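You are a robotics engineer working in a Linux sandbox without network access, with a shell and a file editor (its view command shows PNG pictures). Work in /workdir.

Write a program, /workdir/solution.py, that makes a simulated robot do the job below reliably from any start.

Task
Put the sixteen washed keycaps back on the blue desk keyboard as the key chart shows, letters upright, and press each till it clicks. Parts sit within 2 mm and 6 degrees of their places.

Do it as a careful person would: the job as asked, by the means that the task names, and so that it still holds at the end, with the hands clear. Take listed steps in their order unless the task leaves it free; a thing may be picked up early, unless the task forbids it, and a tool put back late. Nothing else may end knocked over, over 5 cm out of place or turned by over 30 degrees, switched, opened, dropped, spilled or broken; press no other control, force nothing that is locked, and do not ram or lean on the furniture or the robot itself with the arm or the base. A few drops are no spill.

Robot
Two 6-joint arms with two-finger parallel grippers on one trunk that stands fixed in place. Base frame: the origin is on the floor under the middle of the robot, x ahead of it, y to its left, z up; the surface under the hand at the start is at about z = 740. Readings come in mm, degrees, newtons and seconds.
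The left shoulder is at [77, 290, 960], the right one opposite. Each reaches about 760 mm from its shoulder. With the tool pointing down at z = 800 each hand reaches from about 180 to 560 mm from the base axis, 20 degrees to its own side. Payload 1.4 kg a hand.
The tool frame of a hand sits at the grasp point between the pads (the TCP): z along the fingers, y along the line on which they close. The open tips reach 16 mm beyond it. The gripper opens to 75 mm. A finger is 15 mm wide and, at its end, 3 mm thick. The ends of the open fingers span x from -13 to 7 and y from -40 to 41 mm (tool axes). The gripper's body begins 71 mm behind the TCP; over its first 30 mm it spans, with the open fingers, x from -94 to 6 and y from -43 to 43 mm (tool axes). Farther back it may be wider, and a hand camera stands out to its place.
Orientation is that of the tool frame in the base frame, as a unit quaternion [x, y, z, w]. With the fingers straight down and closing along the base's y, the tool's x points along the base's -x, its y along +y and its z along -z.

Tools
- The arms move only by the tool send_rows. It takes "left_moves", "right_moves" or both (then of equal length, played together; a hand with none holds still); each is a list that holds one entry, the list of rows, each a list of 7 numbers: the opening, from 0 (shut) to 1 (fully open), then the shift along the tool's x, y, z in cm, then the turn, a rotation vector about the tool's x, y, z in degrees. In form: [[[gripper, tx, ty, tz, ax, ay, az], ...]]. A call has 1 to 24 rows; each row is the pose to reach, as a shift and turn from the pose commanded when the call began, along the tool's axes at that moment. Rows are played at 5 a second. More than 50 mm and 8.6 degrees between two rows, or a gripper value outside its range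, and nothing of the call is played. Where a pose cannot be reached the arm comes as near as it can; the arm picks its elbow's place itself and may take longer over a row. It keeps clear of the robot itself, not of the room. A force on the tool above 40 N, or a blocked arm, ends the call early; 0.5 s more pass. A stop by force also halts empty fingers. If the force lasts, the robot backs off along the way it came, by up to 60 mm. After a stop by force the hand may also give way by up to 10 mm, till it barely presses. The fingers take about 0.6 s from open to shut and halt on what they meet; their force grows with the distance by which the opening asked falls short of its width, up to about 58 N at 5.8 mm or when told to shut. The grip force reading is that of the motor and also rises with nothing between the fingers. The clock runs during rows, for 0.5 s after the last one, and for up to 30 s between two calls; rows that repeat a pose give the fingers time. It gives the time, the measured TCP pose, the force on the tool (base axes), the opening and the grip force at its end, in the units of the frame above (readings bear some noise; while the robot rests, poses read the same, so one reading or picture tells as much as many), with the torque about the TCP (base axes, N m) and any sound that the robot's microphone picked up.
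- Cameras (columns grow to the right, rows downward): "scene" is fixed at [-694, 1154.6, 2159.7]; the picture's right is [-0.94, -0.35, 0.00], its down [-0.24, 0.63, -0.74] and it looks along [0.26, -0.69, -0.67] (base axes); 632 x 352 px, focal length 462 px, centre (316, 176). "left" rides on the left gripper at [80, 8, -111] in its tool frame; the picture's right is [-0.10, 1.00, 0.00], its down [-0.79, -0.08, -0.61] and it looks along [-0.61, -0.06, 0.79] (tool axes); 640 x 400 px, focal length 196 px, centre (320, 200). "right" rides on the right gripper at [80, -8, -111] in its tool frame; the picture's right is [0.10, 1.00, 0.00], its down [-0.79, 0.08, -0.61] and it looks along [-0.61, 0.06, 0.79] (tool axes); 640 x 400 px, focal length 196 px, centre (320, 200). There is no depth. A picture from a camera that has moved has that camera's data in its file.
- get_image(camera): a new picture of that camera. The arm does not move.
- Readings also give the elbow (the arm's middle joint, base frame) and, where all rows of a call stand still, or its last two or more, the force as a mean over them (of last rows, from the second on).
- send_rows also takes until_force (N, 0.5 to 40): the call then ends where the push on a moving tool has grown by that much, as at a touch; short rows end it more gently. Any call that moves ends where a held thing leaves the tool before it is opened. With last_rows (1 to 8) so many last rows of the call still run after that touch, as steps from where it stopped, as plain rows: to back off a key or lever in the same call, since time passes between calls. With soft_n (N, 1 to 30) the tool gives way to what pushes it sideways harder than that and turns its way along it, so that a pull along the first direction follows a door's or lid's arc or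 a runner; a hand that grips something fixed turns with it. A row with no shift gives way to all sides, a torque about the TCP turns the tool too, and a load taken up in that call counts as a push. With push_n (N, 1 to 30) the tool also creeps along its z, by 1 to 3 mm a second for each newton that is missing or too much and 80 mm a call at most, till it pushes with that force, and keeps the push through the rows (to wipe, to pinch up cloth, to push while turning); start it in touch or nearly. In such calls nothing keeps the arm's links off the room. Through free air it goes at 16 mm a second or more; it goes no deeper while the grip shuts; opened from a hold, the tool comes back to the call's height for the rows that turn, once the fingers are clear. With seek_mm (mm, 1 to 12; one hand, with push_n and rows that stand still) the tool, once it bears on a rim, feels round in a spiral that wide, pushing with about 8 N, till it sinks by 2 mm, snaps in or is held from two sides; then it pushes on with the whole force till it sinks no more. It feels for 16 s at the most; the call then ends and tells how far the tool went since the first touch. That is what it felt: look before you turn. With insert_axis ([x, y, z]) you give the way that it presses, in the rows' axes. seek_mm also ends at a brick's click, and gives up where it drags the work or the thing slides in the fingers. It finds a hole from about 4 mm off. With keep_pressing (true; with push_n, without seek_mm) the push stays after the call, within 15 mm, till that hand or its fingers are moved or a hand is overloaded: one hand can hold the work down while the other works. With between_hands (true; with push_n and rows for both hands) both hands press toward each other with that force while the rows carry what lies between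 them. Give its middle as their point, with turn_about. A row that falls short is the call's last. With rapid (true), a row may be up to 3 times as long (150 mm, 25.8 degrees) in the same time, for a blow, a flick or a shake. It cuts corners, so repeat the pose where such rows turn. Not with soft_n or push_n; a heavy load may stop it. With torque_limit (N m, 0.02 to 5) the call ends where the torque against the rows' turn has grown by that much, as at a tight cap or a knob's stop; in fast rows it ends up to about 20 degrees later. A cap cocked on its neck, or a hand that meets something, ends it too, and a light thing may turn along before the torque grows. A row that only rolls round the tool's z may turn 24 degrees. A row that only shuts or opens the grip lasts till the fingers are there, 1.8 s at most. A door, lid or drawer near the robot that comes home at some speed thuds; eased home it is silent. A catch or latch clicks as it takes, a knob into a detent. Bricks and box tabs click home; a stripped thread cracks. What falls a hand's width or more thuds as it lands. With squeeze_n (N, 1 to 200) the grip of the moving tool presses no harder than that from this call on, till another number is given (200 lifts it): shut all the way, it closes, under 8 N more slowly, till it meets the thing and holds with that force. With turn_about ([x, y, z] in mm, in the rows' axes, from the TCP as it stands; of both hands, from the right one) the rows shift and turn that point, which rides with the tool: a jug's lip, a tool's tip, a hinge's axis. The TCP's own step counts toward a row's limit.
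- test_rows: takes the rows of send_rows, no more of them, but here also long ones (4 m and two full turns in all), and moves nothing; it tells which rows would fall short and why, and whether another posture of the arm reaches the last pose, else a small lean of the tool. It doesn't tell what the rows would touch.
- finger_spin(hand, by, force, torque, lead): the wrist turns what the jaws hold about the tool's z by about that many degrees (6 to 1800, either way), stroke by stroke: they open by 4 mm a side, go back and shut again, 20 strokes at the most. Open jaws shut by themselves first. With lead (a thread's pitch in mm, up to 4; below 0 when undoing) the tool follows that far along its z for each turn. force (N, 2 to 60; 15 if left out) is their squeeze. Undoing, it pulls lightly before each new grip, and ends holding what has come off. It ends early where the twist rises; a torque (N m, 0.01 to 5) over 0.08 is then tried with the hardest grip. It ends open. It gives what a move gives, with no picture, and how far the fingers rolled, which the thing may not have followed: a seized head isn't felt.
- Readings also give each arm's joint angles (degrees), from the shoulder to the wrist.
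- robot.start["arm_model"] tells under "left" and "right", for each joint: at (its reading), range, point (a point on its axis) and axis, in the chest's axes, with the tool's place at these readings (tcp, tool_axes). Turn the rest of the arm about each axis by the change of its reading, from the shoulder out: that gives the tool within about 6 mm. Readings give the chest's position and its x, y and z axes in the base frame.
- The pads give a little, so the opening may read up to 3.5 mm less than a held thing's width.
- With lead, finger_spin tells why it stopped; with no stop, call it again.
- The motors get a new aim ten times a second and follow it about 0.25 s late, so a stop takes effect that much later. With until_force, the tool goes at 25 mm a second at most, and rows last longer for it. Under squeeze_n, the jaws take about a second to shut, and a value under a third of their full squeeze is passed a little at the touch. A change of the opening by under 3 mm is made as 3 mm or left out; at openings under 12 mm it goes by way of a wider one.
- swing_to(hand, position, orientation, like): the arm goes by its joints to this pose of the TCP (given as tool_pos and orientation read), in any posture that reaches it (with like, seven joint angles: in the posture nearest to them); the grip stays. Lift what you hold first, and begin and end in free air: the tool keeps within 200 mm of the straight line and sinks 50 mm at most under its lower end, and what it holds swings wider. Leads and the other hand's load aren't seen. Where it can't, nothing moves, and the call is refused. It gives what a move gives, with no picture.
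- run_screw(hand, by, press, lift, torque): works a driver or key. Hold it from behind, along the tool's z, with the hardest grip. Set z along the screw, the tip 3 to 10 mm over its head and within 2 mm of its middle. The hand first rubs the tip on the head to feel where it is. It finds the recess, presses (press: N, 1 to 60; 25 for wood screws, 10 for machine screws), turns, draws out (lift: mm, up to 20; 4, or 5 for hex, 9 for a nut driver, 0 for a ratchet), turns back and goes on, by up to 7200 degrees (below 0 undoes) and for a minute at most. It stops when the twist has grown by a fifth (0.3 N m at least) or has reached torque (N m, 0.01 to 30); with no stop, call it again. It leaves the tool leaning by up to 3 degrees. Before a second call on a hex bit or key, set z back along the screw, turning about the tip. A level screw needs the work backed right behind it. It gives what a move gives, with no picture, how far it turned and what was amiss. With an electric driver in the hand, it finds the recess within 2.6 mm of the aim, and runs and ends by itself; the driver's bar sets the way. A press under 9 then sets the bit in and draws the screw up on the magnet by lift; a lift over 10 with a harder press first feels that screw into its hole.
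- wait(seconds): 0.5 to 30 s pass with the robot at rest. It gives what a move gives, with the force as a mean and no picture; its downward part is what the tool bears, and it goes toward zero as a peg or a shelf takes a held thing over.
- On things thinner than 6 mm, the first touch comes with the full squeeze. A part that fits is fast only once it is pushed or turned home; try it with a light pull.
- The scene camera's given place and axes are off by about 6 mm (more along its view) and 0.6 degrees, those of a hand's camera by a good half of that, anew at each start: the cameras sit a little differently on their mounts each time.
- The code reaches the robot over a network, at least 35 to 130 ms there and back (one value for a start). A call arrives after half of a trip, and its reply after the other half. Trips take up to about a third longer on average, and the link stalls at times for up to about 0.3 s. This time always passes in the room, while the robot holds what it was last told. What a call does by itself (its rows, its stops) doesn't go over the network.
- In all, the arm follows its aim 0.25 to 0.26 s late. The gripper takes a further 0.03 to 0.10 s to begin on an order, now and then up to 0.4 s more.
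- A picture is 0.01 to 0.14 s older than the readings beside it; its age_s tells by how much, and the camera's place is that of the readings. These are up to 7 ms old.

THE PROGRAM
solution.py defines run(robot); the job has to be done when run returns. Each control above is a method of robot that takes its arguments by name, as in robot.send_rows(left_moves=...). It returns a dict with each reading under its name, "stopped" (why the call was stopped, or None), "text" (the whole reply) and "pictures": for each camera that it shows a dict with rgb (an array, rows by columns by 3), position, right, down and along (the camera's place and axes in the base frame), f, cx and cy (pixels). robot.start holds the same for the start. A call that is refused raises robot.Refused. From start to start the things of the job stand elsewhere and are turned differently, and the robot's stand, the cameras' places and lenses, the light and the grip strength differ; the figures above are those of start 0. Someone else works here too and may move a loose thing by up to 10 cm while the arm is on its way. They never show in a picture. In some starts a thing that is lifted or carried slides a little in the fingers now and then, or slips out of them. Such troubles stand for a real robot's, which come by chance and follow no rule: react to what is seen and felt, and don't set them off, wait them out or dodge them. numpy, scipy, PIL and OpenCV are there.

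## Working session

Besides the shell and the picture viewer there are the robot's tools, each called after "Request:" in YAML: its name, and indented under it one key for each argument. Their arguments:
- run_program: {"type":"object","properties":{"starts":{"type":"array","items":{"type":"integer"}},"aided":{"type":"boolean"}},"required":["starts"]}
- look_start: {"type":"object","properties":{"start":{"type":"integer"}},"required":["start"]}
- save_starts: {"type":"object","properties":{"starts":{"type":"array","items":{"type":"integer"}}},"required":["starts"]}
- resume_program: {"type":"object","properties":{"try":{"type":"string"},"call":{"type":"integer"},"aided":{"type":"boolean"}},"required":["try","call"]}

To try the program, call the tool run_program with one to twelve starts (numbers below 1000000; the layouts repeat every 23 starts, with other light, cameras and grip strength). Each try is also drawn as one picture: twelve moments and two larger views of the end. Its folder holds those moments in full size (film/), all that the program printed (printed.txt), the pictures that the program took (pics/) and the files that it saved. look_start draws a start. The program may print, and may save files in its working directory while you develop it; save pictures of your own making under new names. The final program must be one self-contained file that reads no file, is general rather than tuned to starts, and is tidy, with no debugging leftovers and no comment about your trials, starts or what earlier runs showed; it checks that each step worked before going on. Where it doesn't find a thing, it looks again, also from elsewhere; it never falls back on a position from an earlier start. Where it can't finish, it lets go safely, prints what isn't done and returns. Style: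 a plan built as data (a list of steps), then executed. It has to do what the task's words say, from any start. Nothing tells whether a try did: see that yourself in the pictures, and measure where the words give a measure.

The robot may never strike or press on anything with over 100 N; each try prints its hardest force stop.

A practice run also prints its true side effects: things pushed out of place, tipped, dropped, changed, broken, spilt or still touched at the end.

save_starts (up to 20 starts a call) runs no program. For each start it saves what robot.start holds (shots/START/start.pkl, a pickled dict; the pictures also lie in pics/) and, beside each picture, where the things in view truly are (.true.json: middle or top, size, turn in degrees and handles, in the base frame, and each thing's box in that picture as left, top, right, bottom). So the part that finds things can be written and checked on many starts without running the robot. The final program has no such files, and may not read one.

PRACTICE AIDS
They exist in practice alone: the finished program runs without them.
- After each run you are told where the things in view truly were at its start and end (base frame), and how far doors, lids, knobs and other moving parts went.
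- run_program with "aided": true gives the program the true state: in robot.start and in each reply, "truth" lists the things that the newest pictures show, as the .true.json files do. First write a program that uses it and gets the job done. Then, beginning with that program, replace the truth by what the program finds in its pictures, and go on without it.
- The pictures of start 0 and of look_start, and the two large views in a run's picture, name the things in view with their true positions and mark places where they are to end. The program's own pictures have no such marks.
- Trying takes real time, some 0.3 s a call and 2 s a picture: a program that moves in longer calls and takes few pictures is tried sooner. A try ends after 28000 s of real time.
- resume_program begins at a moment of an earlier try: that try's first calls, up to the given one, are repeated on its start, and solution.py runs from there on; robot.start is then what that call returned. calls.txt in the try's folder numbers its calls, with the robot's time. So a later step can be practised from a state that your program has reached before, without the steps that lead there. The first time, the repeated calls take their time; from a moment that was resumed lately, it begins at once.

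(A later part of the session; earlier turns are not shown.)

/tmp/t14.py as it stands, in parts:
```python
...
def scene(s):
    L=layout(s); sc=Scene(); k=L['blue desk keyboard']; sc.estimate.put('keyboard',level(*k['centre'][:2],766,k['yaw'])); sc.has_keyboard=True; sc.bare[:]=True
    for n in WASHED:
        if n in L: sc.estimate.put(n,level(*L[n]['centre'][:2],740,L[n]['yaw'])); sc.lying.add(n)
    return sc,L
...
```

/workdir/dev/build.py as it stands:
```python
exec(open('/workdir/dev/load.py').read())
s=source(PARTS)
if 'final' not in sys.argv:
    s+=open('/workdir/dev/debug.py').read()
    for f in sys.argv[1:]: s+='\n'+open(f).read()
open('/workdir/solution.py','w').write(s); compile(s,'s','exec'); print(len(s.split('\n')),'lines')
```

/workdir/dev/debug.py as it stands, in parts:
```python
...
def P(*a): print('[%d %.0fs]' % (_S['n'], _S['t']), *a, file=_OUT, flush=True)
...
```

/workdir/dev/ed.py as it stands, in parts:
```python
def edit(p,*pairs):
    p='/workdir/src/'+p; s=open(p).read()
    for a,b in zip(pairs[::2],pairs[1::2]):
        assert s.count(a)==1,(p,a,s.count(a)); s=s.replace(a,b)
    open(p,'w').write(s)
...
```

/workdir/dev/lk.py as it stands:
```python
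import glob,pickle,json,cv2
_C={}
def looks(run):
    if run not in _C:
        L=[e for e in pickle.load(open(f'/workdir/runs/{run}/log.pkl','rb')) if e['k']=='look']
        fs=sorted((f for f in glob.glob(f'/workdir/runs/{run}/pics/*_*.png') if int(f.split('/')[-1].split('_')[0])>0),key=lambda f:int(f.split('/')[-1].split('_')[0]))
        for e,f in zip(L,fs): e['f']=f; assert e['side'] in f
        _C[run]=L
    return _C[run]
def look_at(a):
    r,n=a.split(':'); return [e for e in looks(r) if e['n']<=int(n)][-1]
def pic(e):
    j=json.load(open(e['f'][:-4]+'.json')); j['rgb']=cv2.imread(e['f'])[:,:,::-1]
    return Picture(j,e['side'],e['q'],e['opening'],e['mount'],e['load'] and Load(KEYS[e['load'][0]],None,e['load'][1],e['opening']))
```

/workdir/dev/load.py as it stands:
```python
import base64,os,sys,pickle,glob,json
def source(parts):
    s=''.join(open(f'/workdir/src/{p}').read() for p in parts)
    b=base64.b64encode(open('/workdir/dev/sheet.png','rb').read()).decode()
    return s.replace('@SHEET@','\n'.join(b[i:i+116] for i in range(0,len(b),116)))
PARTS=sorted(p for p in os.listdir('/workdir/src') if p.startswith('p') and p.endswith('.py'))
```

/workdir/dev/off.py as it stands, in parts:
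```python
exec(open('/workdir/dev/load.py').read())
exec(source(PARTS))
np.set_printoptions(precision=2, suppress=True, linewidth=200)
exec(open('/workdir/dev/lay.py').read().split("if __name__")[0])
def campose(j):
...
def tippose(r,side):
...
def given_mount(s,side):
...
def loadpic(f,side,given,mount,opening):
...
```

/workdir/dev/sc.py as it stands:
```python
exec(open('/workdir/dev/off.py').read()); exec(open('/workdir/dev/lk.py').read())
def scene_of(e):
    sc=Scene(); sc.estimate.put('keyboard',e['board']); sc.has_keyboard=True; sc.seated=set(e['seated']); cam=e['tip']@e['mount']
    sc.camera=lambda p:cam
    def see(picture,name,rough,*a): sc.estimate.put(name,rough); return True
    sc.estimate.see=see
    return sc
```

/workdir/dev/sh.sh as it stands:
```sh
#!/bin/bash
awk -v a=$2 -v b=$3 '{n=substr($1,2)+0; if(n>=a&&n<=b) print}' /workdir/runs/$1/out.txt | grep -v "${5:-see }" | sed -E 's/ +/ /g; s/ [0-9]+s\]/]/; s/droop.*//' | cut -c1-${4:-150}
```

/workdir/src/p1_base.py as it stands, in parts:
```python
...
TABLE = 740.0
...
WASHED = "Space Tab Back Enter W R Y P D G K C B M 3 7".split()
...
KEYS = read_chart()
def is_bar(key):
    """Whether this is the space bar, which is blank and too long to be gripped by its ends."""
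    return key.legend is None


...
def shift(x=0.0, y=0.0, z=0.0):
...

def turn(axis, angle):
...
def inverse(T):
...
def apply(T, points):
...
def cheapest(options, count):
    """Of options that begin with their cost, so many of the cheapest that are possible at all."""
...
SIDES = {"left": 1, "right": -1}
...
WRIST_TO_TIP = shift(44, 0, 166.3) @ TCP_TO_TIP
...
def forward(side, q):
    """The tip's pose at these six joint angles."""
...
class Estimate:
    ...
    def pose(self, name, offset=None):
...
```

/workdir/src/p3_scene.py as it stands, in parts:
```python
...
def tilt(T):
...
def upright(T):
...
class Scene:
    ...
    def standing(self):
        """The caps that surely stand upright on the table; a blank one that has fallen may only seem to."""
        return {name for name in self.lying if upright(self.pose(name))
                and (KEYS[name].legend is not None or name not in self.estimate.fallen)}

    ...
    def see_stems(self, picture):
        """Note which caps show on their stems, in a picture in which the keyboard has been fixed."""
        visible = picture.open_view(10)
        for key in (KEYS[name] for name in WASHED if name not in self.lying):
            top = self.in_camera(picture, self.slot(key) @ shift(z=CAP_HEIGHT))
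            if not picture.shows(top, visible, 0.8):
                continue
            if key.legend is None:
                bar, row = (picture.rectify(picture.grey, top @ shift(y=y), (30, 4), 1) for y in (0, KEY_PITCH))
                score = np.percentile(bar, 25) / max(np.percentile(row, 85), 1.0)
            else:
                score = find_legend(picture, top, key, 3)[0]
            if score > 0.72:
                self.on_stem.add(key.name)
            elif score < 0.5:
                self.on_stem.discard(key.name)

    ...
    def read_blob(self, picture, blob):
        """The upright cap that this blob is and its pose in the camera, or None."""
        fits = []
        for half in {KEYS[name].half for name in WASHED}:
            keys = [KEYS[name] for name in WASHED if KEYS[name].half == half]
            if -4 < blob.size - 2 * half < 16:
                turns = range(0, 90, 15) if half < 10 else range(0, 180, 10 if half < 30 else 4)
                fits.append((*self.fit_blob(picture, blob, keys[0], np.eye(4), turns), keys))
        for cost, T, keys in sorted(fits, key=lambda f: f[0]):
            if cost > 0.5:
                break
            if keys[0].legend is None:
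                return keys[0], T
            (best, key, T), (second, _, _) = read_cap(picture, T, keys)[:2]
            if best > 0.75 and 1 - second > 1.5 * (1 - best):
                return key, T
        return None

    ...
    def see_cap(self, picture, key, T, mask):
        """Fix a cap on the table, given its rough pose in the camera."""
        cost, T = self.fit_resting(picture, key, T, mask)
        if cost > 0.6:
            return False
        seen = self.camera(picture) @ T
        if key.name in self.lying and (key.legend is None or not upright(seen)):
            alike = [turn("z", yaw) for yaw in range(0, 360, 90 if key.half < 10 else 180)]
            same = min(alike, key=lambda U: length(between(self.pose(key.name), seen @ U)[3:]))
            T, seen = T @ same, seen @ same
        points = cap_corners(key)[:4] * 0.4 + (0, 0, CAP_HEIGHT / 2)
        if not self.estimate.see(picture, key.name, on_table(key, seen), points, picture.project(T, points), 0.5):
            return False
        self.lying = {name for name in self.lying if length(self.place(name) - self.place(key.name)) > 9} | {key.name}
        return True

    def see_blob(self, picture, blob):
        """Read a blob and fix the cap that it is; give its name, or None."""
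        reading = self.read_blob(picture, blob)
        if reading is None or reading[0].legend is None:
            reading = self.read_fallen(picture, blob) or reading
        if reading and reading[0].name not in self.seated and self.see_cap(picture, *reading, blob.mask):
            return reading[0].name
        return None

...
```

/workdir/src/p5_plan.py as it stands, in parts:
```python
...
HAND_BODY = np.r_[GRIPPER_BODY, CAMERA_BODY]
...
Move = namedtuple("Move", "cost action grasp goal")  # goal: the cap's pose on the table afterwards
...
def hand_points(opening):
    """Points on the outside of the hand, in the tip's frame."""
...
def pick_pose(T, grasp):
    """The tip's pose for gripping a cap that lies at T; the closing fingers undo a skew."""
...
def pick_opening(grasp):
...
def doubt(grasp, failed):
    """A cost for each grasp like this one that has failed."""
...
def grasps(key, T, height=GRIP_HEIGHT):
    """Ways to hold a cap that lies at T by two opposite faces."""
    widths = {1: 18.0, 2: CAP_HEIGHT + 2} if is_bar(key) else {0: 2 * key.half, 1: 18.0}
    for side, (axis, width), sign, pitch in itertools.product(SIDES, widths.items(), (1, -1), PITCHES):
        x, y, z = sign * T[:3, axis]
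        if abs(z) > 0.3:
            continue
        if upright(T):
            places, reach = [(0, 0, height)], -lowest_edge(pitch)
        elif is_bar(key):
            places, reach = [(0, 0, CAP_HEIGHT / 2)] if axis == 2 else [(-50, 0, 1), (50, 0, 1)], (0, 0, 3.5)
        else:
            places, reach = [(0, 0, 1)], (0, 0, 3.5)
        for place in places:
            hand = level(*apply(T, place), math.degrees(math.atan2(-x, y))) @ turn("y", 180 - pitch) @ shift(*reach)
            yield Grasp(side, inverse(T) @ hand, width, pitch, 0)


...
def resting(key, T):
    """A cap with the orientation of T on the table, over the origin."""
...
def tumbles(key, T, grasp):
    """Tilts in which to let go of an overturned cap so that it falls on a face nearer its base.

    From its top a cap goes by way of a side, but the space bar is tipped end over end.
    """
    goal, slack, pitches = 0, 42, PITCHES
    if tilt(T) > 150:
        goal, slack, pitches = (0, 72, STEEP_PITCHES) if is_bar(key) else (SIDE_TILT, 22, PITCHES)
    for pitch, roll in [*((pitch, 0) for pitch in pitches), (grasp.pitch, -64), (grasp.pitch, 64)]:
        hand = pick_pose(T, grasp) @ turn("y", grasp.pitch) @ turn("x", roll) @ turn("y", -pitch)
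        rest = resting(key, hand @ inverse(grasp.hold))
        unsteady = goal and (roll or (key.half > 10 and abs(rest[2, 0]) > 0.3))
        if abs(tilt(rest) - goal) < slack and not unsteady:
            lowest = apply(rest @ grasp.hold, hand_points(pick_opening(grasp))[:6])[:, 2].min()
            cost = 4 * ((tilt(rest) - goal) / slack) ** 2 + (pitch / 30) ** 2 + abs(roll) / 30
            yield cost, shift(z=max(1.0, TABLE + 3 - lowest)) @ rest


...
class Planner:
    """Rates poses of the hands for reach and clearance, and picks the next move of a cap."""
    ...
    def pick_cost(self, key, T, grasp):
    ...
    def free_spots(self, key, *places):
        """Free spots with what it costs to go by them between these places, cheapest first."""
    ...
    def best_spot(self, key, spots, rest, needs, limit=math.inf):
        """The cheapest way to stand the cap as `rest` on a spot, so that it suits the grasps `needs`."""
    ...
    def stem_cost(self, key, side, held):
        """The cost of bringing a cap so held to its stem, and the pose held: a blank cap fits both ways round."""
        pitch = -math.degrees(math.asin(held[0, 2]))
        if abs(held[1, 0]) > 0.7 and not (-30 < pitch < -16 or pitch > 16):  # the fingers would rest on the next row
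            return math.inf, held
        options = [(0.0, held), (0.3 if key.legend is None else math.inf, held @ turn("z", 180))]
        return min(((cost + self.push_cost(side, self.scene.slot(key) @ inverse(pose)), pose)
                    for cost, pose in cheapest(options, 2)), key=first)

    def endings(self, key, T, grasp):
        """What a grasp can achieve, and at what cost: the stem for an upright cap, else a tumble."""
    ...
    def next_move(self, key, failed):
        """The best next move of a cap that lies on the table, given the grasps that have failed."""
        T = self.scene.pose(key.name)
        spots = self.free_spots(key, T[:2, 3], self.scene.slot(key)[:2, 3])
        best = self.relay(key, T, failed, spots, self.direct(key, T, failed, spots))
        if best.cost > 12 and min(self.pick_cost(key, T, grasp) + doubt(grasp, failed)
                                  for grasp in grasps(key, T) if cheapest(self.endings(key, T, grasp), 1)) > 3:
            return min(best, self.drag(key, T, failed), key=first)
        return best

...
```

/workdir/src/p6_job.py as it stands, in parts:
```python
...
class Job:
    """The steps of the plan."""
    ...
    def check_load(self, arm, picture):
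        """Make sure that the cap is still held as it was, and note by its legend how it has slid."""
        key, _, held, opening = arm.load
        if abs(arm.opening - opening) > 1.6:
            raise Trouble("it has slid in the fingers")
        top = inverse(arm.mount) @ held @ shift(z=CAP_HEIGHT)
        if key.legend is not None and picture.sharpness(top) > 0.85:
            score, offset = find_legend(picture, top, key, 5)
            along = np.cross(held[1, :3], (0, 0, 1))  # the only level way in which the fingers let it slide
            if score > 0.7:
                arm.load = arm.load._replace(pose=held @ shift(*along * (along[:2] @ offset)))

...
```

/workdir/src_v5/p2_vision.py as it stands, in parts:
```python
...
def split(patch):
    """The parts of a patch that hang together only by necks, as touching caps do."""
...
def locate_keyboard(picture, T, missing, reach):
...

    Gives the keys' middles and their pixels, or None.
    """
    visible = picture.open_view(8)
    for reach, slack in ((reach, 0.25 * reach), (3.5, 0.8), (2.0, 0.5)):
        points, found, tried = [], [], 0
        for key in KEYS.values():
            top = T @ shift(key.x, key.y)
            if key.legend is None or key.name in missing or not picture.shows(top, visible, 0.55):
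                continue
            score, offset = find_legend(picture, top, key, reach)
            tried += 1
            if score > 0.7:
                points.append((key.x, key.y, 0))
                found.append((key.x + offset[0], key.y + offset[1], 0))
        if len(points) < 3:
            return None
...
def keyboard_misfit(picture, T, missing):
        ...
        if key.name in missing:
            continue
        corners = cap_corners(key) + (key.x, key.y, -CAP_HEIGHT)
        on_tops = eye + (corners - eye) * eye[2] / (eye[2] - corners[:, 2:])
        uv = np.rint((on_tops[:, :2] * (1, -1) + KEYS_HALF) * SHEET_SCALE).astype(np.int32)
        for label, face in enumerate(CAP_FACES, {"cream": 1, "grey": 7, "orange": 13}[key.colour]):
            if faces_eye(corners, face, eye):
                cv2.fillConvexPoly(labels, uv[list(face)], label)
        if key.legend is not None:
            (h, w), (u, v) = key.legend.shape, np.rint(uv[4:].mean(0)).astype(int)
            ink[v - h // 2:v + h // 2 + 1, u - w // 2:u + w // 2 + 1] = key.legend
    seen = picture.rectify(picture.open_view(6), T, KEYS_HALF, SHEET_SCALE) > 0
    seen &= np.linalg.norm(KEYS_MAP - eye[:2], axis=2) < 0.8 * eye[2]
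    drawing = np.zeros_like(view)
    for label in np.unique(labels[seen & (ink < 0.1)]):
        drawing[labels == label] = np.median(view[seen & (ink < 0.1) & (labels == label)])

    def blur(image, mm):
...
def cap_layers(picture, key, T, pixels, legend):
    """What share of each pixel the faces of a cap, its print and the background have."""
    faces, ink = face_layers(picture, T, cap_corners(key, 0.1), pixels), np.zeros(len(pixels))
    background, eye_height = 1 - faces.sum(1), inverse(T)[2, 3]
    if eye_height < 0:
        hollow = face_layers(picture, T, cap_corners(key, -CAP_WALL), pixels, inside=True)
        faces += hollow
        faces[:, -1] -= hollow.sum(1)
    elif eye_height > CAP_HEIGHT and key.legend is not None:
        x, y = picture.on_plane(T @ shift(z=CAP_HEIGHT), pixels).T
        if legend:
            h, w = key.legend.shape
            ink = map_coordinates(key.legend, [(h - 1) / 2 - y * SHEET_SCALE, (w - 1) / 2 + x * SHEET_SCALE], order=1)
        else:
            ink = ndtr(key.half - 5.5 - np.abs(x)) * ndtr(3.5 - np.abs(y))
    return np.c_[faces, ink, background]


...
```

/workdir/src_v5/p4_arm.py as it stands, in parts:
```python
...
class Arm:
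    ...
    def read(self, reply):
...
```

```bash
cd /workdir; cat > /tmp/e.py <<'E'
exec(open('/workdir/dev/ed.py').read())
edit('p5_plan.py',
'''            lowest = apply(rest @ grasp.hold, hand_points(pick_opening(grasp))[:6])[:, 2].min()
            cost = 4 * ((tilt(rest) - goal) / slack) ** 2 + (pitch / 30) ** 2 + abs(roll) / 30
            yield cost, shift(z=max(1.0, TABLE + 3 - lowest)) @ rest
''','''            heights = apply(rest @ grasp.hold, hand_points(pick_opening(grasp)))[:, 2] - TABLE
            lift = max(1.0, 3 - heights[:6].min())
            if heights[-len(HAND_BODY):].min() + lift > 8:
                yield 4 * ((tilt(rest) - goal) / slack) ** 2 + (pitch / 30) ** 2 + abs(roll) / 30, shift(z=lift) @ rest
''',
'''        if best.cost > 12 and min(self.pick_cost(key, T, grasp) + doubt(grasp, failed)
                                  for grasp in grasps(key, T) if cheapest(self.endings(key, T, grasp), 1)) > 3:
''','''        picks = (self.pick_cost(key, T, grasp) + doubt(grasp, failed)
                 for grasp in grasps(key, T) if cheapest(self.endings(key, T, grasp), 1))
        if best.cost > 12 and min(picks, default=0) > 3:
''',
"0.3 if key.legend is None else math.inf","0.3 if is_bar(key) else math.inf")
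edit('p3_scene.py',"(KEYS[name].legend is not None or name not in self.estimate.fallen)","not (is_bar(KEYS[name]) and name in self.estimate.fallen)",
"            if key.legend is None:\n","            if is_bar(key):\n","if keys[0].legend is None:","if is_bar(keys[0]):","(key.legend is None or not upright(seen))","(is_bar(key) or not upright(seen))","reading[0].legend is None","is_bar(reading[0])")
edit('p6_job.py',"if key.legend is not None and picture","if not is_bar(key) and picture")
edit('p2_vision.py',"if key.legend is None or key.name in missing","if is_bar(key) or key.name in missing","        if key.legend is not None:\n","        if not is_bar(key):\n","CAP_HEIGHT and key.legend is not None:","CAP_HEIGHT and not is_bar(key):")
E
python3 /tmp/e.py; python3 dev/t7.py | head -3; python3 dev/t6.py > /tmp/t6_n2.txt 2>&1; grep -o "[A-Za-z0-9]*:[^|]*\(FAIL\|DRAG\|Error\)[^|]*" /tmp/t6_n2.txt; tail -2 /tmp/t6_n2.txt
```

```text
Space top r47/w18:9>67 r20/w18:2>stem (0s) | r47/w18:9>67 r12/w18:1>stem (0s) | l47/w18:9>67 l-12/w18:4>0 r-12/w18:1>stem (1s) | l12/w18:11>180 l47/w18:9>67 l12/w18:1>stem (1s) | r12/w18:11>180 r47/w18:9>67 r-12/w18:0>stem (1s) | l12/w18:11>180 l47/w18:9>67 l-12/w18:1>stem (1s)
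Space side l12/w13:7>38 l12/w18:0>stem (0s) | l12/w13:7>38 l20/w18:2>stem (0s) | l12/w13:7>38 l12/w18:4>0 r-12/w18:1>stem (1s) | l12/w13:7>38 l12/w18:1>stem (0s) | r12/w13:7>38 r12/w18:0>stem (0s) | r12/w13:7>38 r12/w18:3>0 l-12/w18:0>stem (1s)
Back top l38/w37:2>109 l43/w37:4>26 l20/w37:2>stem (0s) | r38/w37:3>109 r43/w37:4>26 r-12/w18:0>stem (1s) | l47/w37:1>106 l47/w37:3>22 r12/w18:1>stem (1s) | l43/w37:2>104 l47/w37:3>22 l12/w18:4>0 r12/w18:0>stem (1s) | l-33/w37:3>109 l-33/w37:4>26 l12/w18:0>stem (0s) | r47/w37:1>106 r47/w37:3>22 r27/w18:3>stem (1s)
7:DRAG[-54.  45.]r45 l47 r20
Space:DRAG[-66. -24.]l30 l12 
21 2s Enter:r-20 | W:r20 | R:r-20 | Y:r43 l-12 | D:r27 | K:r27 | C:l27 | B:r-20 | 3:r20
22 3s Tab:l33 | Enter:r43 r12 | W:r12 l12 | Y:r27 l12 | G:r20 | K:r27 r12 | C:r47 l12 | M:l12 l12 | 7:l20
```

```bash
cd /workdir; cat > dev/flip.py <<'E'
_next0 = Planner.next_move; _TODO = {'Space': ['top', 'side', 'top'], 'Back': ['top'], 'Enter': ['side'], 'Tab': ['top']}
def _flip(s, key, failed):
    T = s.scene.pose(key.name)
    if not _TODO.get(key.name) or not upright(T): return _next0(s, key, failed)
    mode = _TODO[key.name][0]; spots = s.free_spots(key, T[:2, 3]); moves = []
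    for g in grasps(key, T, 5):
        if mode == 'top' and (g.width > 19) != is_bar(key):
            for along in ((-50, 50) if is_bar(key) else (0,)):
                h = g._replace(hold=shift(along) @ g.hold)
                for pitch in (-80, 80) if is_bar(key) else (-60, 70):
                    rest = resting(key, pick_pose(T, h) @ turn('y', h.pitch - pitch) @ inverse(h.hold))
                    lift = max(1, 752 - apply(rest @ h.hold, HAND_BODY)[:, 2].min())
                    if tilt(rest) > 105 and lift < 45: moves.append((s.pick_cost(key, T, h) + lift / 20, h, shift(z=lift) @ rest))
        if mode == 'side' and g.width < 19 and abs(g.pitch) < 15:
            for roll in (-85, 85):
                rest = resting(key, pick_pose(T, g) @ turn('y', g.pitch) @ turn('x', roll) @ inverse(g.hold))
                lift = max(1, 752 - apply(rest @ g.hold, HAND_BODY)[:, 2].min())
                moves.append((s.pick_cost(key, T, g), g, shift(z=lift) @ rest))
    for cost, g, rest in cheapest(moves, 8):
        c, goal = s.best_spot(key, spots[:60], rest, [g])
        if goal is not None:
            _TODO[key.name].pop(0); P('  FLIP', mode, round(tilt(goal)), goal[:3, 3].round()); return Move(1, 'carry', g, goal)
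    P('  no flip')
    if len(_TODO[key.name]): _TODO[key.name].pop(0)
    return _flip(s, key, failed)
Planner.next_move = _flip
def make_plan():
    return [*((Job.measure_fingers, side) for side in SIDES), (Job.find_keyboard,), *((Job.learn_arm, side) for side in SIDES), (Job.find_caps, WASHED),
            *((Job.seat, n, math.inf) for n in 'Space Back Enter Tab'.split())]
E
python3 dev/build.py dev/flip.py
```

```text
2040 lines
```

Request:
run_program:
  starts: [5,14,13]
  aided: true

```text
start 5: the program ran to its end; ended at 872 s after 387 calls; force stops 0; side effects: none; picture: runs/043_start5/film.png
truly, at the start (base frame, mm): blue desk keyboard middle [472.0, 100.0, 753.0], turned -90.0 degrees; three keycap middle [367.0, -40.0, 745.0], turned -137.0 degrees; seven keycap middle [302.0, 229.0, 745.0], turned -77.0 degrees; back keycap middle [273.0, 45.0, 745.0], turned 131.0 degrees; tab keycap middle [622.0, 37.0, 745.0], turned -158.0 degrees; letter w keycap middle [549.0, 18.0, 745.0], turned -95.0 degrees; letter r keycap middle [572.0, 223.0, 745.0], turned -122.0 degrees; letter y keycap middle [456.0, 301.0, 745.0], turned 69.0 degrees; letter p keycap middle [566.0, -43.0, 745.0], turned -10.0 degrees; letter d keycap middle [377.0, 81.0, 745.0], turned -116.0 degrees; letter g keycap middle [399.0, -102.0, 745.0], turned -130.0 degrees; enter keycap middle [279.0, 110.0, 745.0], turned 142.0 degrees; letter c keycap middle [672.0, 88.0, 745.0], turned 100.0 degrees; letter b keycap middle [469.0, -105.0, 745.0], turned -131.0 degrees; letter m keycap middle [342.0, 126.0, 745.0], turned 22.0 degrees; space bar middle [580.0, 349.0, 745.0], turned 149.0 degrees
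truly, at the end (base frame, mm): blue desk keyboard middle [472.0, 100.0, 753.0], turned -90.0 degrees; three keycap middle [367.0, -40.0, 745.0], turned -137.0 degrees; seven keycap middle [302.0, 229.0, 745.0], turned -77.0 degrees; back keycap middle [510.0, -24.0, 761.0], turned -90.0 degrees; tab keycap middle [491.0, 228.0, 761.0], turned -90.0 degrees; letter w keycap middle [549.0, 18.0, 745.0], turned -95.0 degrees; letter r keycap middle [572.0, 223.0, 745.0], turned -122.0 degrees; letter y keycap middle [456.0, 301.0, 745.0], turned 69.0 degrees; letter p keycap middle [566.0, -43.0, 745.0], turned -10.0 degrees; letter d keycap middle [377.0, 81.0, 745.0], turned -116.0 degrees; letter g keycap middle [399.0, -102.0, 745.0], turned -130.0 degrees; letter k keycap middle [694.0, -147.0, 745.0], turned -94.0 degrees; enter keycap middle [293.0, 275.0, 745.0], turned -149.0 degrees; letter c keycap middle [672.0, 88.0, 745.0], turned 100.0 degrees; letter b keycap middle [469.0, -105.0, 745.0], turned -131.0 degrees; letter m keycap middle [342.0, 126.0, 745.0], turned 22.0 degrees
seat ['Enter', inf]: no hand can get at it
not done: ['Enter', 'W', 'R', 'Y', 'P', 'D', 'G', 'K', 'C', 'B', 'M', '3', '7']

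start 14: the program ran to its end; ended at 890 s after 394 calls; force stops 0; side effects: none; picture: runs/043_start14/film.png
truly, at the start (base frame, mm): blue desk keyboard middle [423.0, 103.0, 753.0], turned -88.0 degrees; three keycap middle [632.0, -157.0, 745.0], turned 72.0 degrees; seven keycap middle [306.0, 37.0, 745.0], turned -34.0 degrees; back keycap middle [549.0, -71.0, 745.0], turned 87.0 degrees; tab keycap middle [218.0, 6.0, 745.0], turned -109.0 degrees; letter w keycap middle [593.0, 163.0, 745.0], turned -49.0 degrees; letter r keycap middle [480.0, 381.0, 745.0], turned 4.0 degrees; letter y keycap middle [523.0, 333.0, 745.0], turned 34.0 degrees; letter p keycap middle [353.0, -180.0, 745.0], turned 52.0 degrees; letter d keycap middle [572.0, 204.0, 745.0], turned 163.0 degrees; letter g keycap middle [409.0, -189.0, 745.0], turned -151.0 degrees; letter k keycap middle [556.0, -1.0, 745.0], turned -169.0 degrees; enter keycap middle [246.0, 370.0, 745.0], turned -112.0 degrees; letter c keycap middle [427.0, 293.0, 745.0], turned 113.0 degrees; letter b keycap middle [304.0, 149.0, 745.0], turned 65.0 degrees; letter m keycap middle [303.0, 353.0, 745.0], turned 105.0 degrees
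truly, at the end (base frame, mm): blue desk keyboard middle [415.0, 63.0, 753.0], turned -89.0 degrees; three keycap middle [632.0, -157.0, 745.0], turned 72.0 degrees; seven keycap middle [306.0, 37.0, 745.0], turned -34.0 degrees; back keycap middle [456.0, -60.0, 761.0], turned -88.0 degrees; tab keycap middle [431.0, 192.0, 761.0], turned -88.0 degrees; letter w keycap middle [593.0, 163.0, 745.0], turned -49.0 degrees; letter y keycap middle [523.0, 333.0, 745.0], turned 34.0 degrees; letter p keycap middle [353.0, -180.0, 745.0], turned 52.0 degrees; letter d keycap middle [572.0, 204.0, 745.0], turned 163.0 degrees; letter g keycap middle [406.0, -178.0, 745.0], turned -147.0 degrees; letter k keycap middle [556.0, -1.0, 745.0], turned -169.0 degrees; enter keycap middle [418.0, -58.0, 761.0], turned -88.0 degrees; letter c keycap middle [427.0, 293.0, 745.0], turned 113.0 degrees; letter b keycap middle [304.0, 149.0, 745.0], turned 65.0 degrees; space bar middle [376.0, 74.0, 761.0], turned 92.0 degrees; green lithium cell middle [408.0, 460.0, 754.0], turned 0.0 degrees
not done: ['W', 'R', 'Y', 'P', 'D', 'G', 'K', 'C', 'B', 'M', '3', '7']

start 13: the program ran to its end; ended at 805 s after 351 calls; force stops 0; side effects: none; picture: runs/043_start13/film.png
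truly, at the start (base frame, mm): blue desk keyboard middle [356.0, 92.0, 753.0], turned -91.0 degrees; three keycap middle [552.0, 159.0, 745.0], turned -51.0 degrees; seven keycap middle [454.0, 318.0, 745.0], turned 121.0 degrees; back keycap middle [259.0, -204.0, 745.0], turned 130.0 degrees; tab keycap middle [433.0, -168.0, 745.0], turned -63.0 degrees; letter w keycap middle [476.0, -100.0, 745.0], turned 86.0 degrees; letter r keycap middle [592.0, 396.0, 745.0], turned -49.0 degrees; letter y keycap middle [605.0, 353.0, 745.0], turned -111.0 degrees; letter p keycap middle [649.0, 106.0, 745.0], turned -47.0 degrees; letter d keycap middle [504.0, 143.0, 745.0], turned 99.0 degrees; letter g keycap middle [538.0, 72.0, 745.0], turned 46.0 degrees; letter k keycap middle [615.0, 21.0, 745.0], turned -116.0 degrees; enter keycap middle [502.0, 272.0, 745.0], turned -175.0 degrees; letter c keycap middle [436.0, -106.0, 745.0], turned 139.0 degrees; letter b keycap middle [452.0, -36.0, 745.0], turned 34.0 degrees; letter m keycap middle [456.0, 67.0, 745.0], turned 121.0 degrees
truly, at the end (base frame, mm): blue desk keyboard middle [355.0, 92.0, 753.0], turned -91.0 degrees; three keycap middle [552.0, 159.0, 745.0], turned -51.0 degrees; seven keycap middle [454.0, 318.0, 745.0], turned 121.0 degrees; back keycap middle [391.0, -33.0, 761.0], turned -91.0 degrees; tab keycap middle [377.0, 220.0, 761.0], turned -91.0 degrees; letter w keycap middle [476.0, -100.0, 745.0], turned 86.0 degrees; letter r keycap middle [592.0, 396.0, 745.0], turned -49.0 degrees; letter y keycap middle [605.0, 353.0, 745.0], turned -111.0 degrees; letter p keycap middle [649.0, 106.0, 745.0], turned -47.0 degrees; letter d keycap middle [504.0, 143.0, 745.0], turned 99.0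 degrees; letter g keycap middle [538.0, 72.0, 745.0], turned 46.0 degrees; letter k keycap middle [615.0, 21.0, 745.0], turned -116.0 degrees; enter keycap middle [353.0, -29.0, 761.0], turned -91.0 degrees; letter c keycap middle [436.0, -106.0, 745.0], turned 139.0 degrees; letter b keycap middle [452.0, -36.0, 745.0], turned 34.0 degrees; letter m keycap middle [456.0, 67.0, 745.0], turned 121.0 degrees
not done: ['W', 'R', 'Y', 'P', 'D', 'G', 'K', 'C', 'B', 'M', '3', '7']
```

```bash
cd /workdir; for s in 5 14 13; do echo "#### $s"; grep -E "== seat|FLIP|no flip|  move|  pick|  X |OK |!|lost" runs/043_start$s/out.txt | grep -v "snap" | sed 's/^\[\([0-9]*\) [0-9]*s\] */\1 /' | cut -c1-110 | tr '\n' ';' | cut -c1-3500; echo; done
```

```text
#### 5
82 ! ["right hand out of reach, approached as far as the arm can: row 13 (row 13: the arm would meet the robot;135 == seat Space inf;135 FLIP top 107 [363. 325. 798.];135 pick Space left p27 s0 w18 [574. 354. 740.] 149 tilt 0;148 ! ['stopped in row 6 (left hand): the held thing left the tool; the commanded pose is now the measured one;148 lost Space [-250.   88.   99.];148 X set_down Trouble it slipped from the fingers;152 FLIP side 85 [364. 326. 792.];152 pick Space left p12 s0 w18 [549. 365. 740.] 150 tilt 0;167 ! ['the left forearm leant on something, up to 19 N'];168 ! ['the left forearm leant on something, up to 29 N'];169 ! ['the left forearm leant on something, up to 35 N', 'hardest press of base, trunk or arm so far: 35 N'];170 ! ['the left forearm leant on something, up to 35 N', 'hardest press of base, trunk or arm so far: 35 N'];171 ! ['the left forearm leant on something, up to 36 N', 'hardest press of base, trunk or arm so far: 36 N'];172 ! ['the left forearm leant on something, up to 36 N', 'hardest press of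 base, trunk or arm so far: 36 N'];172 lost Space [-225. -102.   26.];173 ! ['the left forearm leant on something, up to 35 N', 'hardest press of base, trunk or arm so far: 36 N'];174 ! ['the left forearm leant on something, up to 34 N', 'hardest press of base, trunk or arm so far: 36 N', ;174 X release Trouble stopped in row 3 (left hand): the arm was blocked; the commanded pose is now the measure;176 ! ['the left forearm leant on something, up to 5 N', 'hardest press of base, trunk or arm so far: 36 N'];177 ! ['hardest press of base, trunk or arm so far: 36 N'];178 ! ['hardest press of base, trunk or arm so far: 36 N'];179 FLIP top 107 [303. 356. 798.];179 pick Space left p27 s0 w18 [373. 298. 740.] 68 tilt 0;180 ! ['hardest press of base, trunk or arm so far: 36 N'];181 ! ['hardest press of base, trunk or arm so far: 36 N'];183 ! ['hardest press of base, trunk or arm so far: 36 N'];185 ! ['hardest press of base, trunk or arm so far: 36 N'];187 ! ['hardest press of base, trunk or arm so far: 36 N'];188 ! ['hardest press of base, trunk or arm so far: 36 N'];189 ! ['hardest press of base, trunk or arm so far: 36 N'];190 ! ['hardest press of base, trunk or arm so far: 36 N'];191 ! ['hardest press of base, trunk or arm so far: 36 N'];193 ! ['the left forearm leant on something, up to 4 N', 'hardest press of base, trunk or arm so far: 36 N'];194 ! ['the left forearm leant on something, up to 7 N', 'hardest press of base, trunk or arm so far: 36 N'];195 ! ['the left forearm leant on something, up to 16 N', 'hardest press of base, trunk or arm so far: 36 N'];196 ! ['the left forearm leant on something, up to 22 N', 'hardest press of base, trunk or arm so far: 36 N'];197 ! ['the left forearm leant on something, up to 23 N', 'hardest press of base, trunk or arm so far: 36 N'];198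 ! ['the left forearm leant on something, up to 23 N', 'hardest press of base, trunk or arm so far: 36 N'];198 lost Space [-255. -162.   32.];199 ! ['the left forearm leant on something, up to 20 N', 'hardest press of base, trunk or arm so far: 36 N'];200 ! ['the left forearm leant on something, up to 27 N', 'hardest press of base, trunk or arm so far: 36 N', ;200 X release Trouble stopped in row 3 (left hand): the arm was blocked; the commanded pose is now the measure;202 ! ['hardest press of base, trunk or arm so far: 36 N'];203 ! ['hardest press of base, trunk or arm so far: 36 N'];204 move 12.0 carry left p-37 s0 w18 ([535.0, 362.0, 796.0], 70);204

#### 14
72 == seat Space inf;72 FLIP top 107 [269. -95. 798.];73 pick Space left p-27 s0 w18 [327. 239. 740.] 83 tilt 0;88 lost Space [ 153. -152.   32.];97 FLIP side 85 [ 515. -242.  792.];98 pick Space left p12 s0 w18 [277. -36. 740.] 81 tilt 0;112 X pick Trouble it got away from the fingers;118 move 9.8 carry right p47 s0 w18 ([328.0, -265.0, 795.0], 67);118 pick Space right p47 s0 w18 [274. -38. 751.] 81 tilt 180;135 lost Space [325. -94.  29.];140 FLIP top 107 [ 484. -273.  798.];140 pick Space right p-27 s0 w18 [ 312. -228.  740.] 113 tilt 0;155 lost Space [335.  63.  32.];160 move 11.6 carry right p47 s0 w18 ([358.0, -295.0, 795.0], 67);160 pick Space right p47 s0 w18 [ 437. -239.  751.] -37 tilt 180;185 lost Space [355. -64.  29.];190 move 1.1 insert right p12 s0 w18 stem;190 pick Space right p12 s0 w18 [ 342. -260.  740.] 114 tilt 0;215 OK Space;219 == seat Back inf;219 no flip;219 move 3.9 carry right p27 s0 w37 ([450.0, -150.0, 740.0], 0);219 pick Back right p27 s0 w37 [548. -76. 740.] 87 tilt 0;236 move 0.5 insert right p12 s0 w18 stem;236 pick Back right p12 s0 w18 [ 450. -150.  740.] 117 tilt 0;262 OK Back;266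 == seat Enter inf;266 FLIP side 85 [ 424. -244.  792.];268 pick Enter left p12 s0 w18 [250. 369. 740.] -112 tilt 0;285 lost Enter [303.   5.  26.];288 ! ['heard: thud'];298 move 3.7 carry right p38 s0 w41 ([451.0, -155.0, 751.0], 109);298 pick Enter right p38 s0 w41 [561. -99. 751.] 45 tilt 180;315 lost Enter [215.  34. -15.];321 move 4.3 carry right p38 s0 w41 ([451.0, -213.0, 749.0], 31);321 pick Enter right p38 s0 w41 [ 453. -157.  749.] -165 tilt 102;337 lost Enter [272.  33. -17.];343 move 2.2 insert right p20 s0 w41 stem;343 pick Enter right p20 s0 w41 [ 451. -216.  740.] 15 tilt 0;363 OK Enter;367 == seat Tab inf;367 no flip;367 move 2.4 insert left p20 s0 w18 stem;368 pick Tab left p20 s0 w18 [217.   4. 740.] -109 tilt 0;390 OK Tab;

#### 13
85 == seat Space inf;85 no flip;85 no flip;85 no flip;85 move 25.3 drag right p45 s0 w0 ([586.0, -132.0, 740.0], 0);97 lost Space [230. 225. -26.];108 move 5.7 drag right p30 s0 w0 ([531.0, -117.0, 740.0], 0);119 lost Space [215. 171. -26.];130 move 3.4 insert right p20 s0 w18 stem;130 pick Space right p20 s0 w18 [ 542. -121.  740.] 96 tilt 0;179 OK Space;183 == seat Back inf;183 no flip;183 move 0.6 insert right p12 s0 w18 stem;183 pick Back right p12 s0 w18 [ 268. -197.  740.] 131 tilt 0;205 OK Back;209 == seat Enter inf;209 FLIP side 85 [541. 365. 792.];210 pick Enter left p12 s0 w18 [507. 281. 740.] -174 tilt 0;225 lost Enter [-267.  178.   26.];231 move 3.9 carry left p20 s0 w18 ([480.0, 270.0, 740.0], 0);231 pick Enter left p20 s0 w18 [548. 363. 740.] 132 tilt 0;253 move 0.5 insert left p12 s0 w18 stem;253 pick Enter left p12 s0 w18 [480. 270. 740.] -108 tilt 0;273 OK Enter;277 == seat Tab inf;277 no flip;277 move 4.4 carry right p12 s0 w18 ([330.0, -120.0, 740.0], 0);278 pick Tab right p12 s0 w18 [ 441. -160.  740.] -62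 tilt 0;301 move 1.1 insert left p-12 s0 w18 stem;302 pick Tab left p-12 s0 w18 [ 330. -120.  740.] 58 tilt 0;317 X pick Trouble it got away from the fingers;322 move 2.1 insert left p12 s0 w18 stem;323 pick Tab left p12 s0 w18 [ 332. -121.  740.] 57 tilt 0;347 OK Tab;
```

```bash
cd /workdir; grep -v "hardest press" runs/043_start5/out.txt | grep -E "== seat|FLIP|no flip|  move|  pick|  X |OK |!|lost|litter" | grep -v "snap" | sed 's/^\[\([0-9]*\) [0-9]*s\] */\1 /' | cut -c1-110 | tail -n +14 | tr '\n' ';' | cut -c1-2500; echo; bash dev/sh.sh 043_start14 98 113 170; bash dev/sh.sh 043_start13 302 318 170; python3 - <<'E'
exec(open('/workdir/dev/sc.py').read())
e=look_at('043_start5:167'); print(e['n'],e['q'].round(),e['tip'].round(2))
E
ls runs/043_start5/film | head -20
```

```text
179 FLIP top 107 [303. 356. 798.];179 pick Space left p27 s0 w18 [373. 298. 740.] 68 tilt 0;198 lost Space [-255. -162.   32.];200 X release Trouble stopped in row 3 (left hand): the arm was blocked; the commanded pose is now the measure;204 move 12.0 carry left p-37 s0 w18 ([535.0, 362.0, 796.0], 70);204 pick Space left p-37 s0 w18 [267. 397. 751.] -50 tilt 180;219 lost Space [-258.   70.   30.];225 move 4.8 insert left p12 s0 w18 stem;225 pick Space left p12 s0 w18 [497. 377. 740.] 160 tilt 0;246 OK Space;250 == seat Back inf;250 no flip;250 move 3.8 insert left p27 s0 w37 stem;250 pick Back left p27 s0 w37 [270.  46. 740.] 131 tilt 0;261 X pick Trouble it got away from the fingers;265 move 6.5 carry right p-12 s0 w37 ([330.0, 0.0, 740.0], 0);266 pick Back right p-12 s0 w37 [208.  -6. 740.] 109 tilt 0;285 move 3.4 insert right p27 s0 w37 stem;285 pick Back right p27 s0 w37 [330.   0. 740.] -131 tilt 0;308 OK Back;312 == seat Enter inf;312 FLIP side 85 [331. 295. 792.];313 pick Enter left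 p-12 s0 w18 [276. 110. 740.] 143 tilt 0;333 lost Enter [-194. -135.   26.];335 X release Trouble stopped in row 2 (left hand): the arm was blocked (hand on something outside); the comma;340 move 1.9 carry left p47 s0 w41 ([360.0, 185.0, 750.0], 106);340 pick Enter left p47 s0 w41 [288. 275. 751.] 32 tilt 180;343 X hover_over Trouble it has been moved;343 move inf None None stem;343 X seat Trouble no hand can get at it;343 == seat Tab inf;343 no flip;343 move 6.6 carry left p47 s0 w27 ([360.0, 180.0, 740.0], 0);343 pick Tab left p47 s0 w27 [620.  42. 740.] -158 tilt 0;361 move 0.5 insert left p12 s0 w18 stem;361 pick Tab left p12 s0 w18 [360. 180. 740.] -98 tilt 0;383 OK Tab;

[98] pick Space left p12 s0 w18 [277. -36. 740.] 81 tilt 0
[103] settle True [0.52 1.28 0.71] 
[105] settle True [ 1.06 0.42 -0.74] 
[107] settle True [-0.04 0.64 0.42] 
[110] shut 17.0
[110] grip 17.0 None
[112] X pick Trouble it got away from the fingers
[302] pick Tab left p-12 s0 w18 [ 330. -120. 740.] 58 tilt 0
[307] settle True [ 0.27 1.2 -1.19] 
[312] settle True [ 0.73 -0.74 -0.84] 
[315] shut 13.6
[315] feel h 8.91 est 11.77
[315] grip 13.6 None
[317] X pick Trouble it got away from the fingers
166 [-45.  53. 125.  71.  18. 108.] [[  0.87   0.04   0.48 354.  ]
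 [  0.48  -0.08  -0.87 325.06]
 [  0.     1.    -0.09 836.94]
 [  0.     0.     0.     1.  ]]
00_0s.png
01_23s.png
02_73s.png
03_98s.png
04_152s.png
05_195s.png
06_279s.png
07_353s.png
08_495s.png
09_615s.png
10_802s.png
11_872s.png
```

View /workdir/runs/043_start5/film.png

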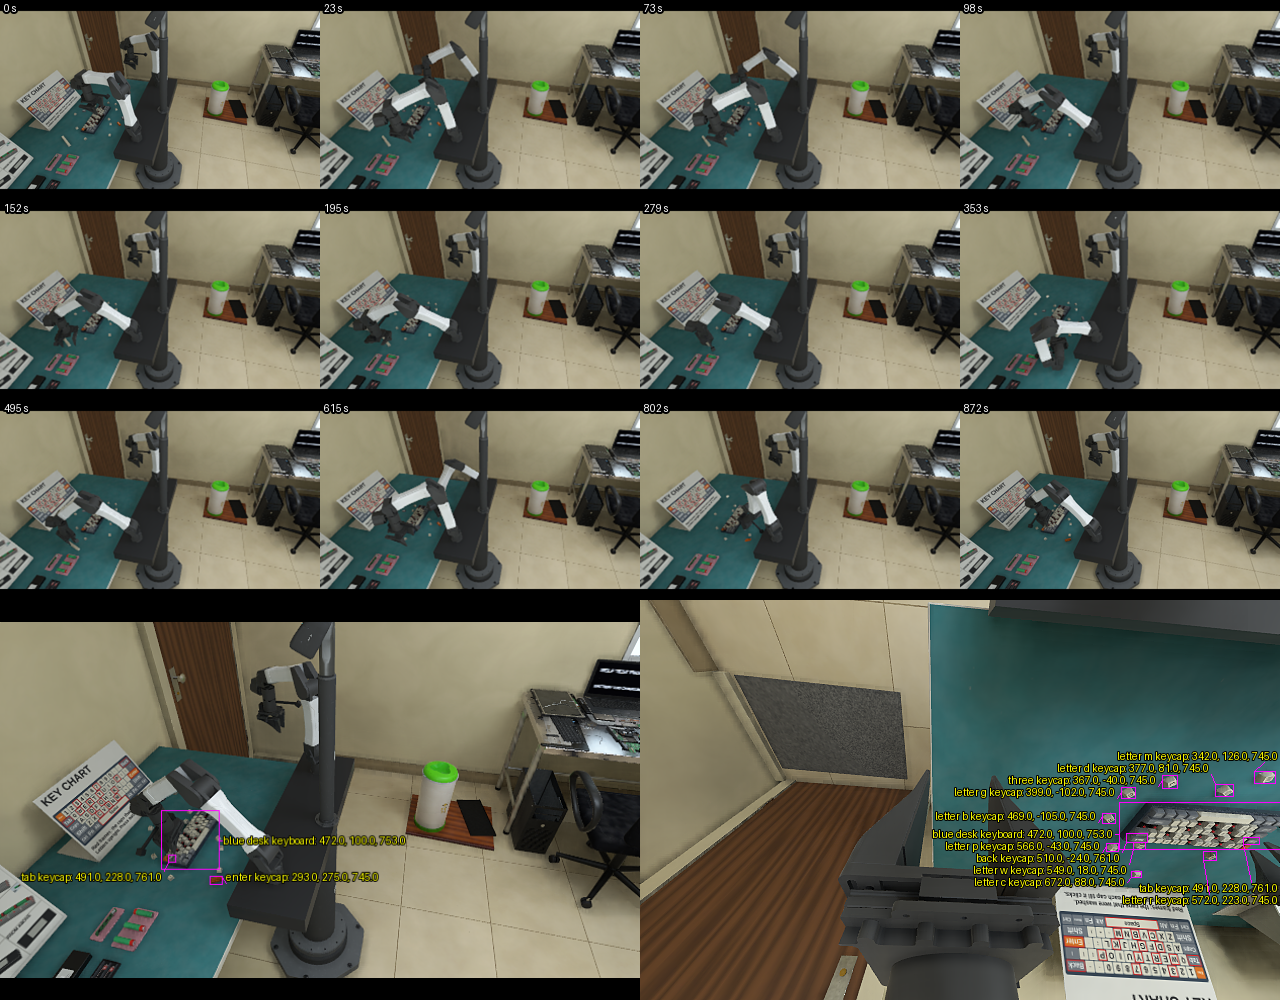

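```bash
cd /workdir; grep -l "leant\|was blocked" runs/*/out.txt | tr '\n' ' '; cat > /tmp/c5.py <<'E'
exec(open('/workdir/dev/sc.py').read())
def wr(side,q):
    W=forward(side,q)@inverse(WRIST_TO_TIP); return round(q[1]+q[2]+q[3]-180),round(W[2,3])
for a in ('043_start5:167','043_start5:193','043_start5:216','043_start5:331','043_start14:86','043_start14:133','043_start14:153','043_start14:183','043_start14:283','043_start13:223'):
    e=look_at(a); W=e['tip']@inverse(WRIST_TO_TIP); print(a,e['n'],e['q'].round(),wr(e['side'],e['q'])[0],(W[:3,3]-(0,0,44)).round(),e['tip'][:3,2].round(2))
R=[]
for f in glob.glob('/workdir/runs/0[34]*/log.pkl'):
    if '043' in f: continue
    for e in pickle.load(open(f,'rb')):
        if e['k']=='look': R.append((e['q'][1]+e['q'][2]+e['q'][3]-180,(e['tip']@inverse(WRIST_TO_TIP))[2,3]))
R=np.array(R)
for lo in range(-70,70,10):
    s=R[(R[:,0]>=lo)&(R[:,0]<lo+10)]
    if len(s): print(lo,len(s),s[:,1].min().round(),end=' | ')
E
python3 /tmp/c5.py; grep -h "blocked" runs/043_start5/out.txt | cut -c1-250
```

```text
runs/023_start8/out.txt runs/043_start5/out.txt 043_start5:167 166 [-45.  53. 125.  71.  18. 108.] 68 [226. 462. 810.] [ 0.48 -0.87 -0.09]
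043_start5:193 192 [-64.  49. 121.  75.  29.  19.] 66 [176. 522. 827.] [ 0.59 -0.78 -0.19]
043_start5:216 212 [ 10.  49. 108.  50. 114. -35.] 28 [391. 248. 821.] [-0.39  0.46 -0.8 ]
043_start5:331 327 [-43.  53. 127.  72.  22. 104.] 72 [227. 451. 809.] [ 0.38 -0.92 -0.1 ]
043_start14:86 86 [ 39.  23. 141. -54.  33. -14.] -70 [295.  96. 919.] [-0.11 -0.98 -0.18]
043_start14:133 133 [ 47.  40. 114.  72. 142. -38.] 46 [258. -79. 874.] [ 0.32 -0.85 -0.42]
043_start14:153 153 [ 27.  21. 142. -51. 148.  21.] -67 [ 332. -155.  917.] [ 0.8  -0.58 -0.18]
043_start14:183 182 [ 39.  36. 118.  60. 148. -51.] 34 [ 282. -111.  875.] [ 0.34 -0.84 -0.42]
043_start14:283 281 [ 62.  65.  93. -61.  98. -88.] -82 [ 269. -128.  812.] [ 0.61 -0.79 -0.09]
043_start13:223 223 [ 15.  62.  91. -31. 168. -56.] -58 [515. 175. 817.] [ 0.41  0.91 -0.09]
-50 40 875.0 | -40 91 888.0 | -30 244 902.0 | -20 329 904.0 | -10 1650 903.0 | 0 1344 905.0 | 10 192 887.0 | 20 16 865.0 | 30 4 864.0 | [174 354s]    ! ['the left forearm leant on something, up to 34 N', 'hardest press of base, trunk or arm so far: 36 N', 'stopped in row 3 (left hand): the arm was blocked; the commanded pose is now the measured one']
[174 354s]   X release Trouble stopped in row 3 (left hand): the arm was blocked; the commanded pose is now the measured one
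[200 417s]    ! ['the left forearm leant on something, up to 27 N', 'hardest press of base, trunk or arm so far: 36 N', 'stopped in row 3 (left hand): the arm was blocked; the commanded pose is now the measured one']
[200 417s]   X release Trouble stopped in row 3 (left hand): the arm was blocked; the commanded pose is now the measured one
[335 747s]    ! ['the left forearm leant on something, up to 31 N', 'hardest press of base, trunk or arm so far: 36 N', 'stopped in row 2 (left hand): the arm was blocked (hand on something outside); the commanded pose is now the measured one']
[335 747s]   X release Trouble stopped in row 2 (left hand): the arm was blocked (hand on something outside); the commanded pose is now the measured one
```

```bash
cd /workdir; python3 dev/m.py 1 3 - 043_start14:108 043_start14:112 043_start13:313 043_start13:317 043_start5:258 043_start5:261; bash dev/sh.sh 043_start5 250 262 170;  bash dev/sh.sh 043_start5 335 344 170; sed -n 1,30p dev/m.py
```

```text
[250] ! ['hardest press of base, trunk or arm so far: 36 N']
[250] == seat Back inf
[250] no flip
[250] move 3.8 insert left p27 s0 w37 stem
[250] pick Back left p27 s0 w37 [270. 46. 740.] 131 tilt 0
[251] ! ['hardest press of base, trunk or arm so far: 36 N']
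[252] ! ['hardest press of base, trunk or arm so far: 36 N']
[254] ! ['hardest press of base, trunk or arm so far: 36 N']
[254] settle True [ 0.96 -0.91 1.31] 
[256] ! ['hardest press of base, trunk or arm so far: 36 N']
[256] settle True [-0.69 0.79 0.4 ] 
[258] ! ['hardest press of base, trunk or arm so far: 36 N']
[259] ! ['hardest press of base, trunk or arm so far: 36 N']
[259] shut 0.0
[259] grip 0.0 None
[260] ! ['hardest press of base, trunk or arm so far: 36 N']
[261] X pick Trouble it got away from the fingers
[262] ! ['hardest press of base, trunk or arm so far: 36 N']
[335] ! ['the left forearm leant on something, up to 31 N', 'hardest press of base, trunk or arm so far: 36 N', 'stopped in row 2 (left hand): the arm was blocked (hand o
[335] X release Trouble stopped in row 2 (left hand): the arm was blocked (hand on something outside); the commanded pose is now the measured one
[336] anchor True
[337] ! ['hardest press of base, trunk or arm so far: 36 N']
[338] ! ['hardest press of base, trunk or arm so far: 36 N']
[339] ! ['hardest press of base, trunk or arm so far: 36 N']
[340] view left [359. 294. 840.] -1 False lying 14 unread 13 ([293.0, 275.0, 745.0], -149.0, 180, [740.0, 751.0])
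[340] move 1.9 carry left p47 s0 w41 ([360.0, 185.0, 750.0], 106)
[340] pick Enter left p47 s0 w41 [288. 275. 751.] 32 tilt 180
[341] ! ['hardest press of base, trunk or arm so far: 36 N']
[342] ! ['hardest press of base, trunk or arm so far: 36 N']
[343] X hover_over Trouble it has been moved
[343] move inf None None stem
[343] X seat Trouble no hand can get at it
[343] == seat Tab inf
[343] no flip
[343] move 6.6 carry left p47 s0 w27 ([360.0, 180.0, 740.0], 0)
[343] pick Tab left p47 s0 w27 [620. 42. 740.] -158 tilt 0
[344] ! ['hardest press of base, trunk or arm so far: 36 N']
import sys,numpy as np
exec(open('/workdir/dev/lk.py').read())
# montage: m.py scale cols crop(x0,y0,x1,y1|-) run:call ...
S=float(sys.argv[1]); cols=int(sys.argv[2]); crop=None if sys.argv[3]=='-' else list(map(int,sys.argv[3].split(','))); ims=[]
for a in sys.argv[4:]:
    e=look_at(a); im=cv2.imread(e['f'])
    if crop: im=im[crop[1]:crop[3],crop[0]:crop[2]]
    im=cv2.resize(im,None,fx=S,fy=S,interpolation=cv2.INTER_CUBIC if S>1 else cv2.INTER_AREA)
    cv2.putText(im,a.split(':')[0].replace('_start','s')+' %d'%e['n'],(3,14),0,0.5,(0,255,255),1); ims.append(im)
while len(ims)%cols: ims.append(ims[0]*0)
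cv2.imwrite('/workdir/v/a.png',np.vstack([np.hstack(ims[i:i+cols]) for i in range(0,len(ims),cols)]))
```

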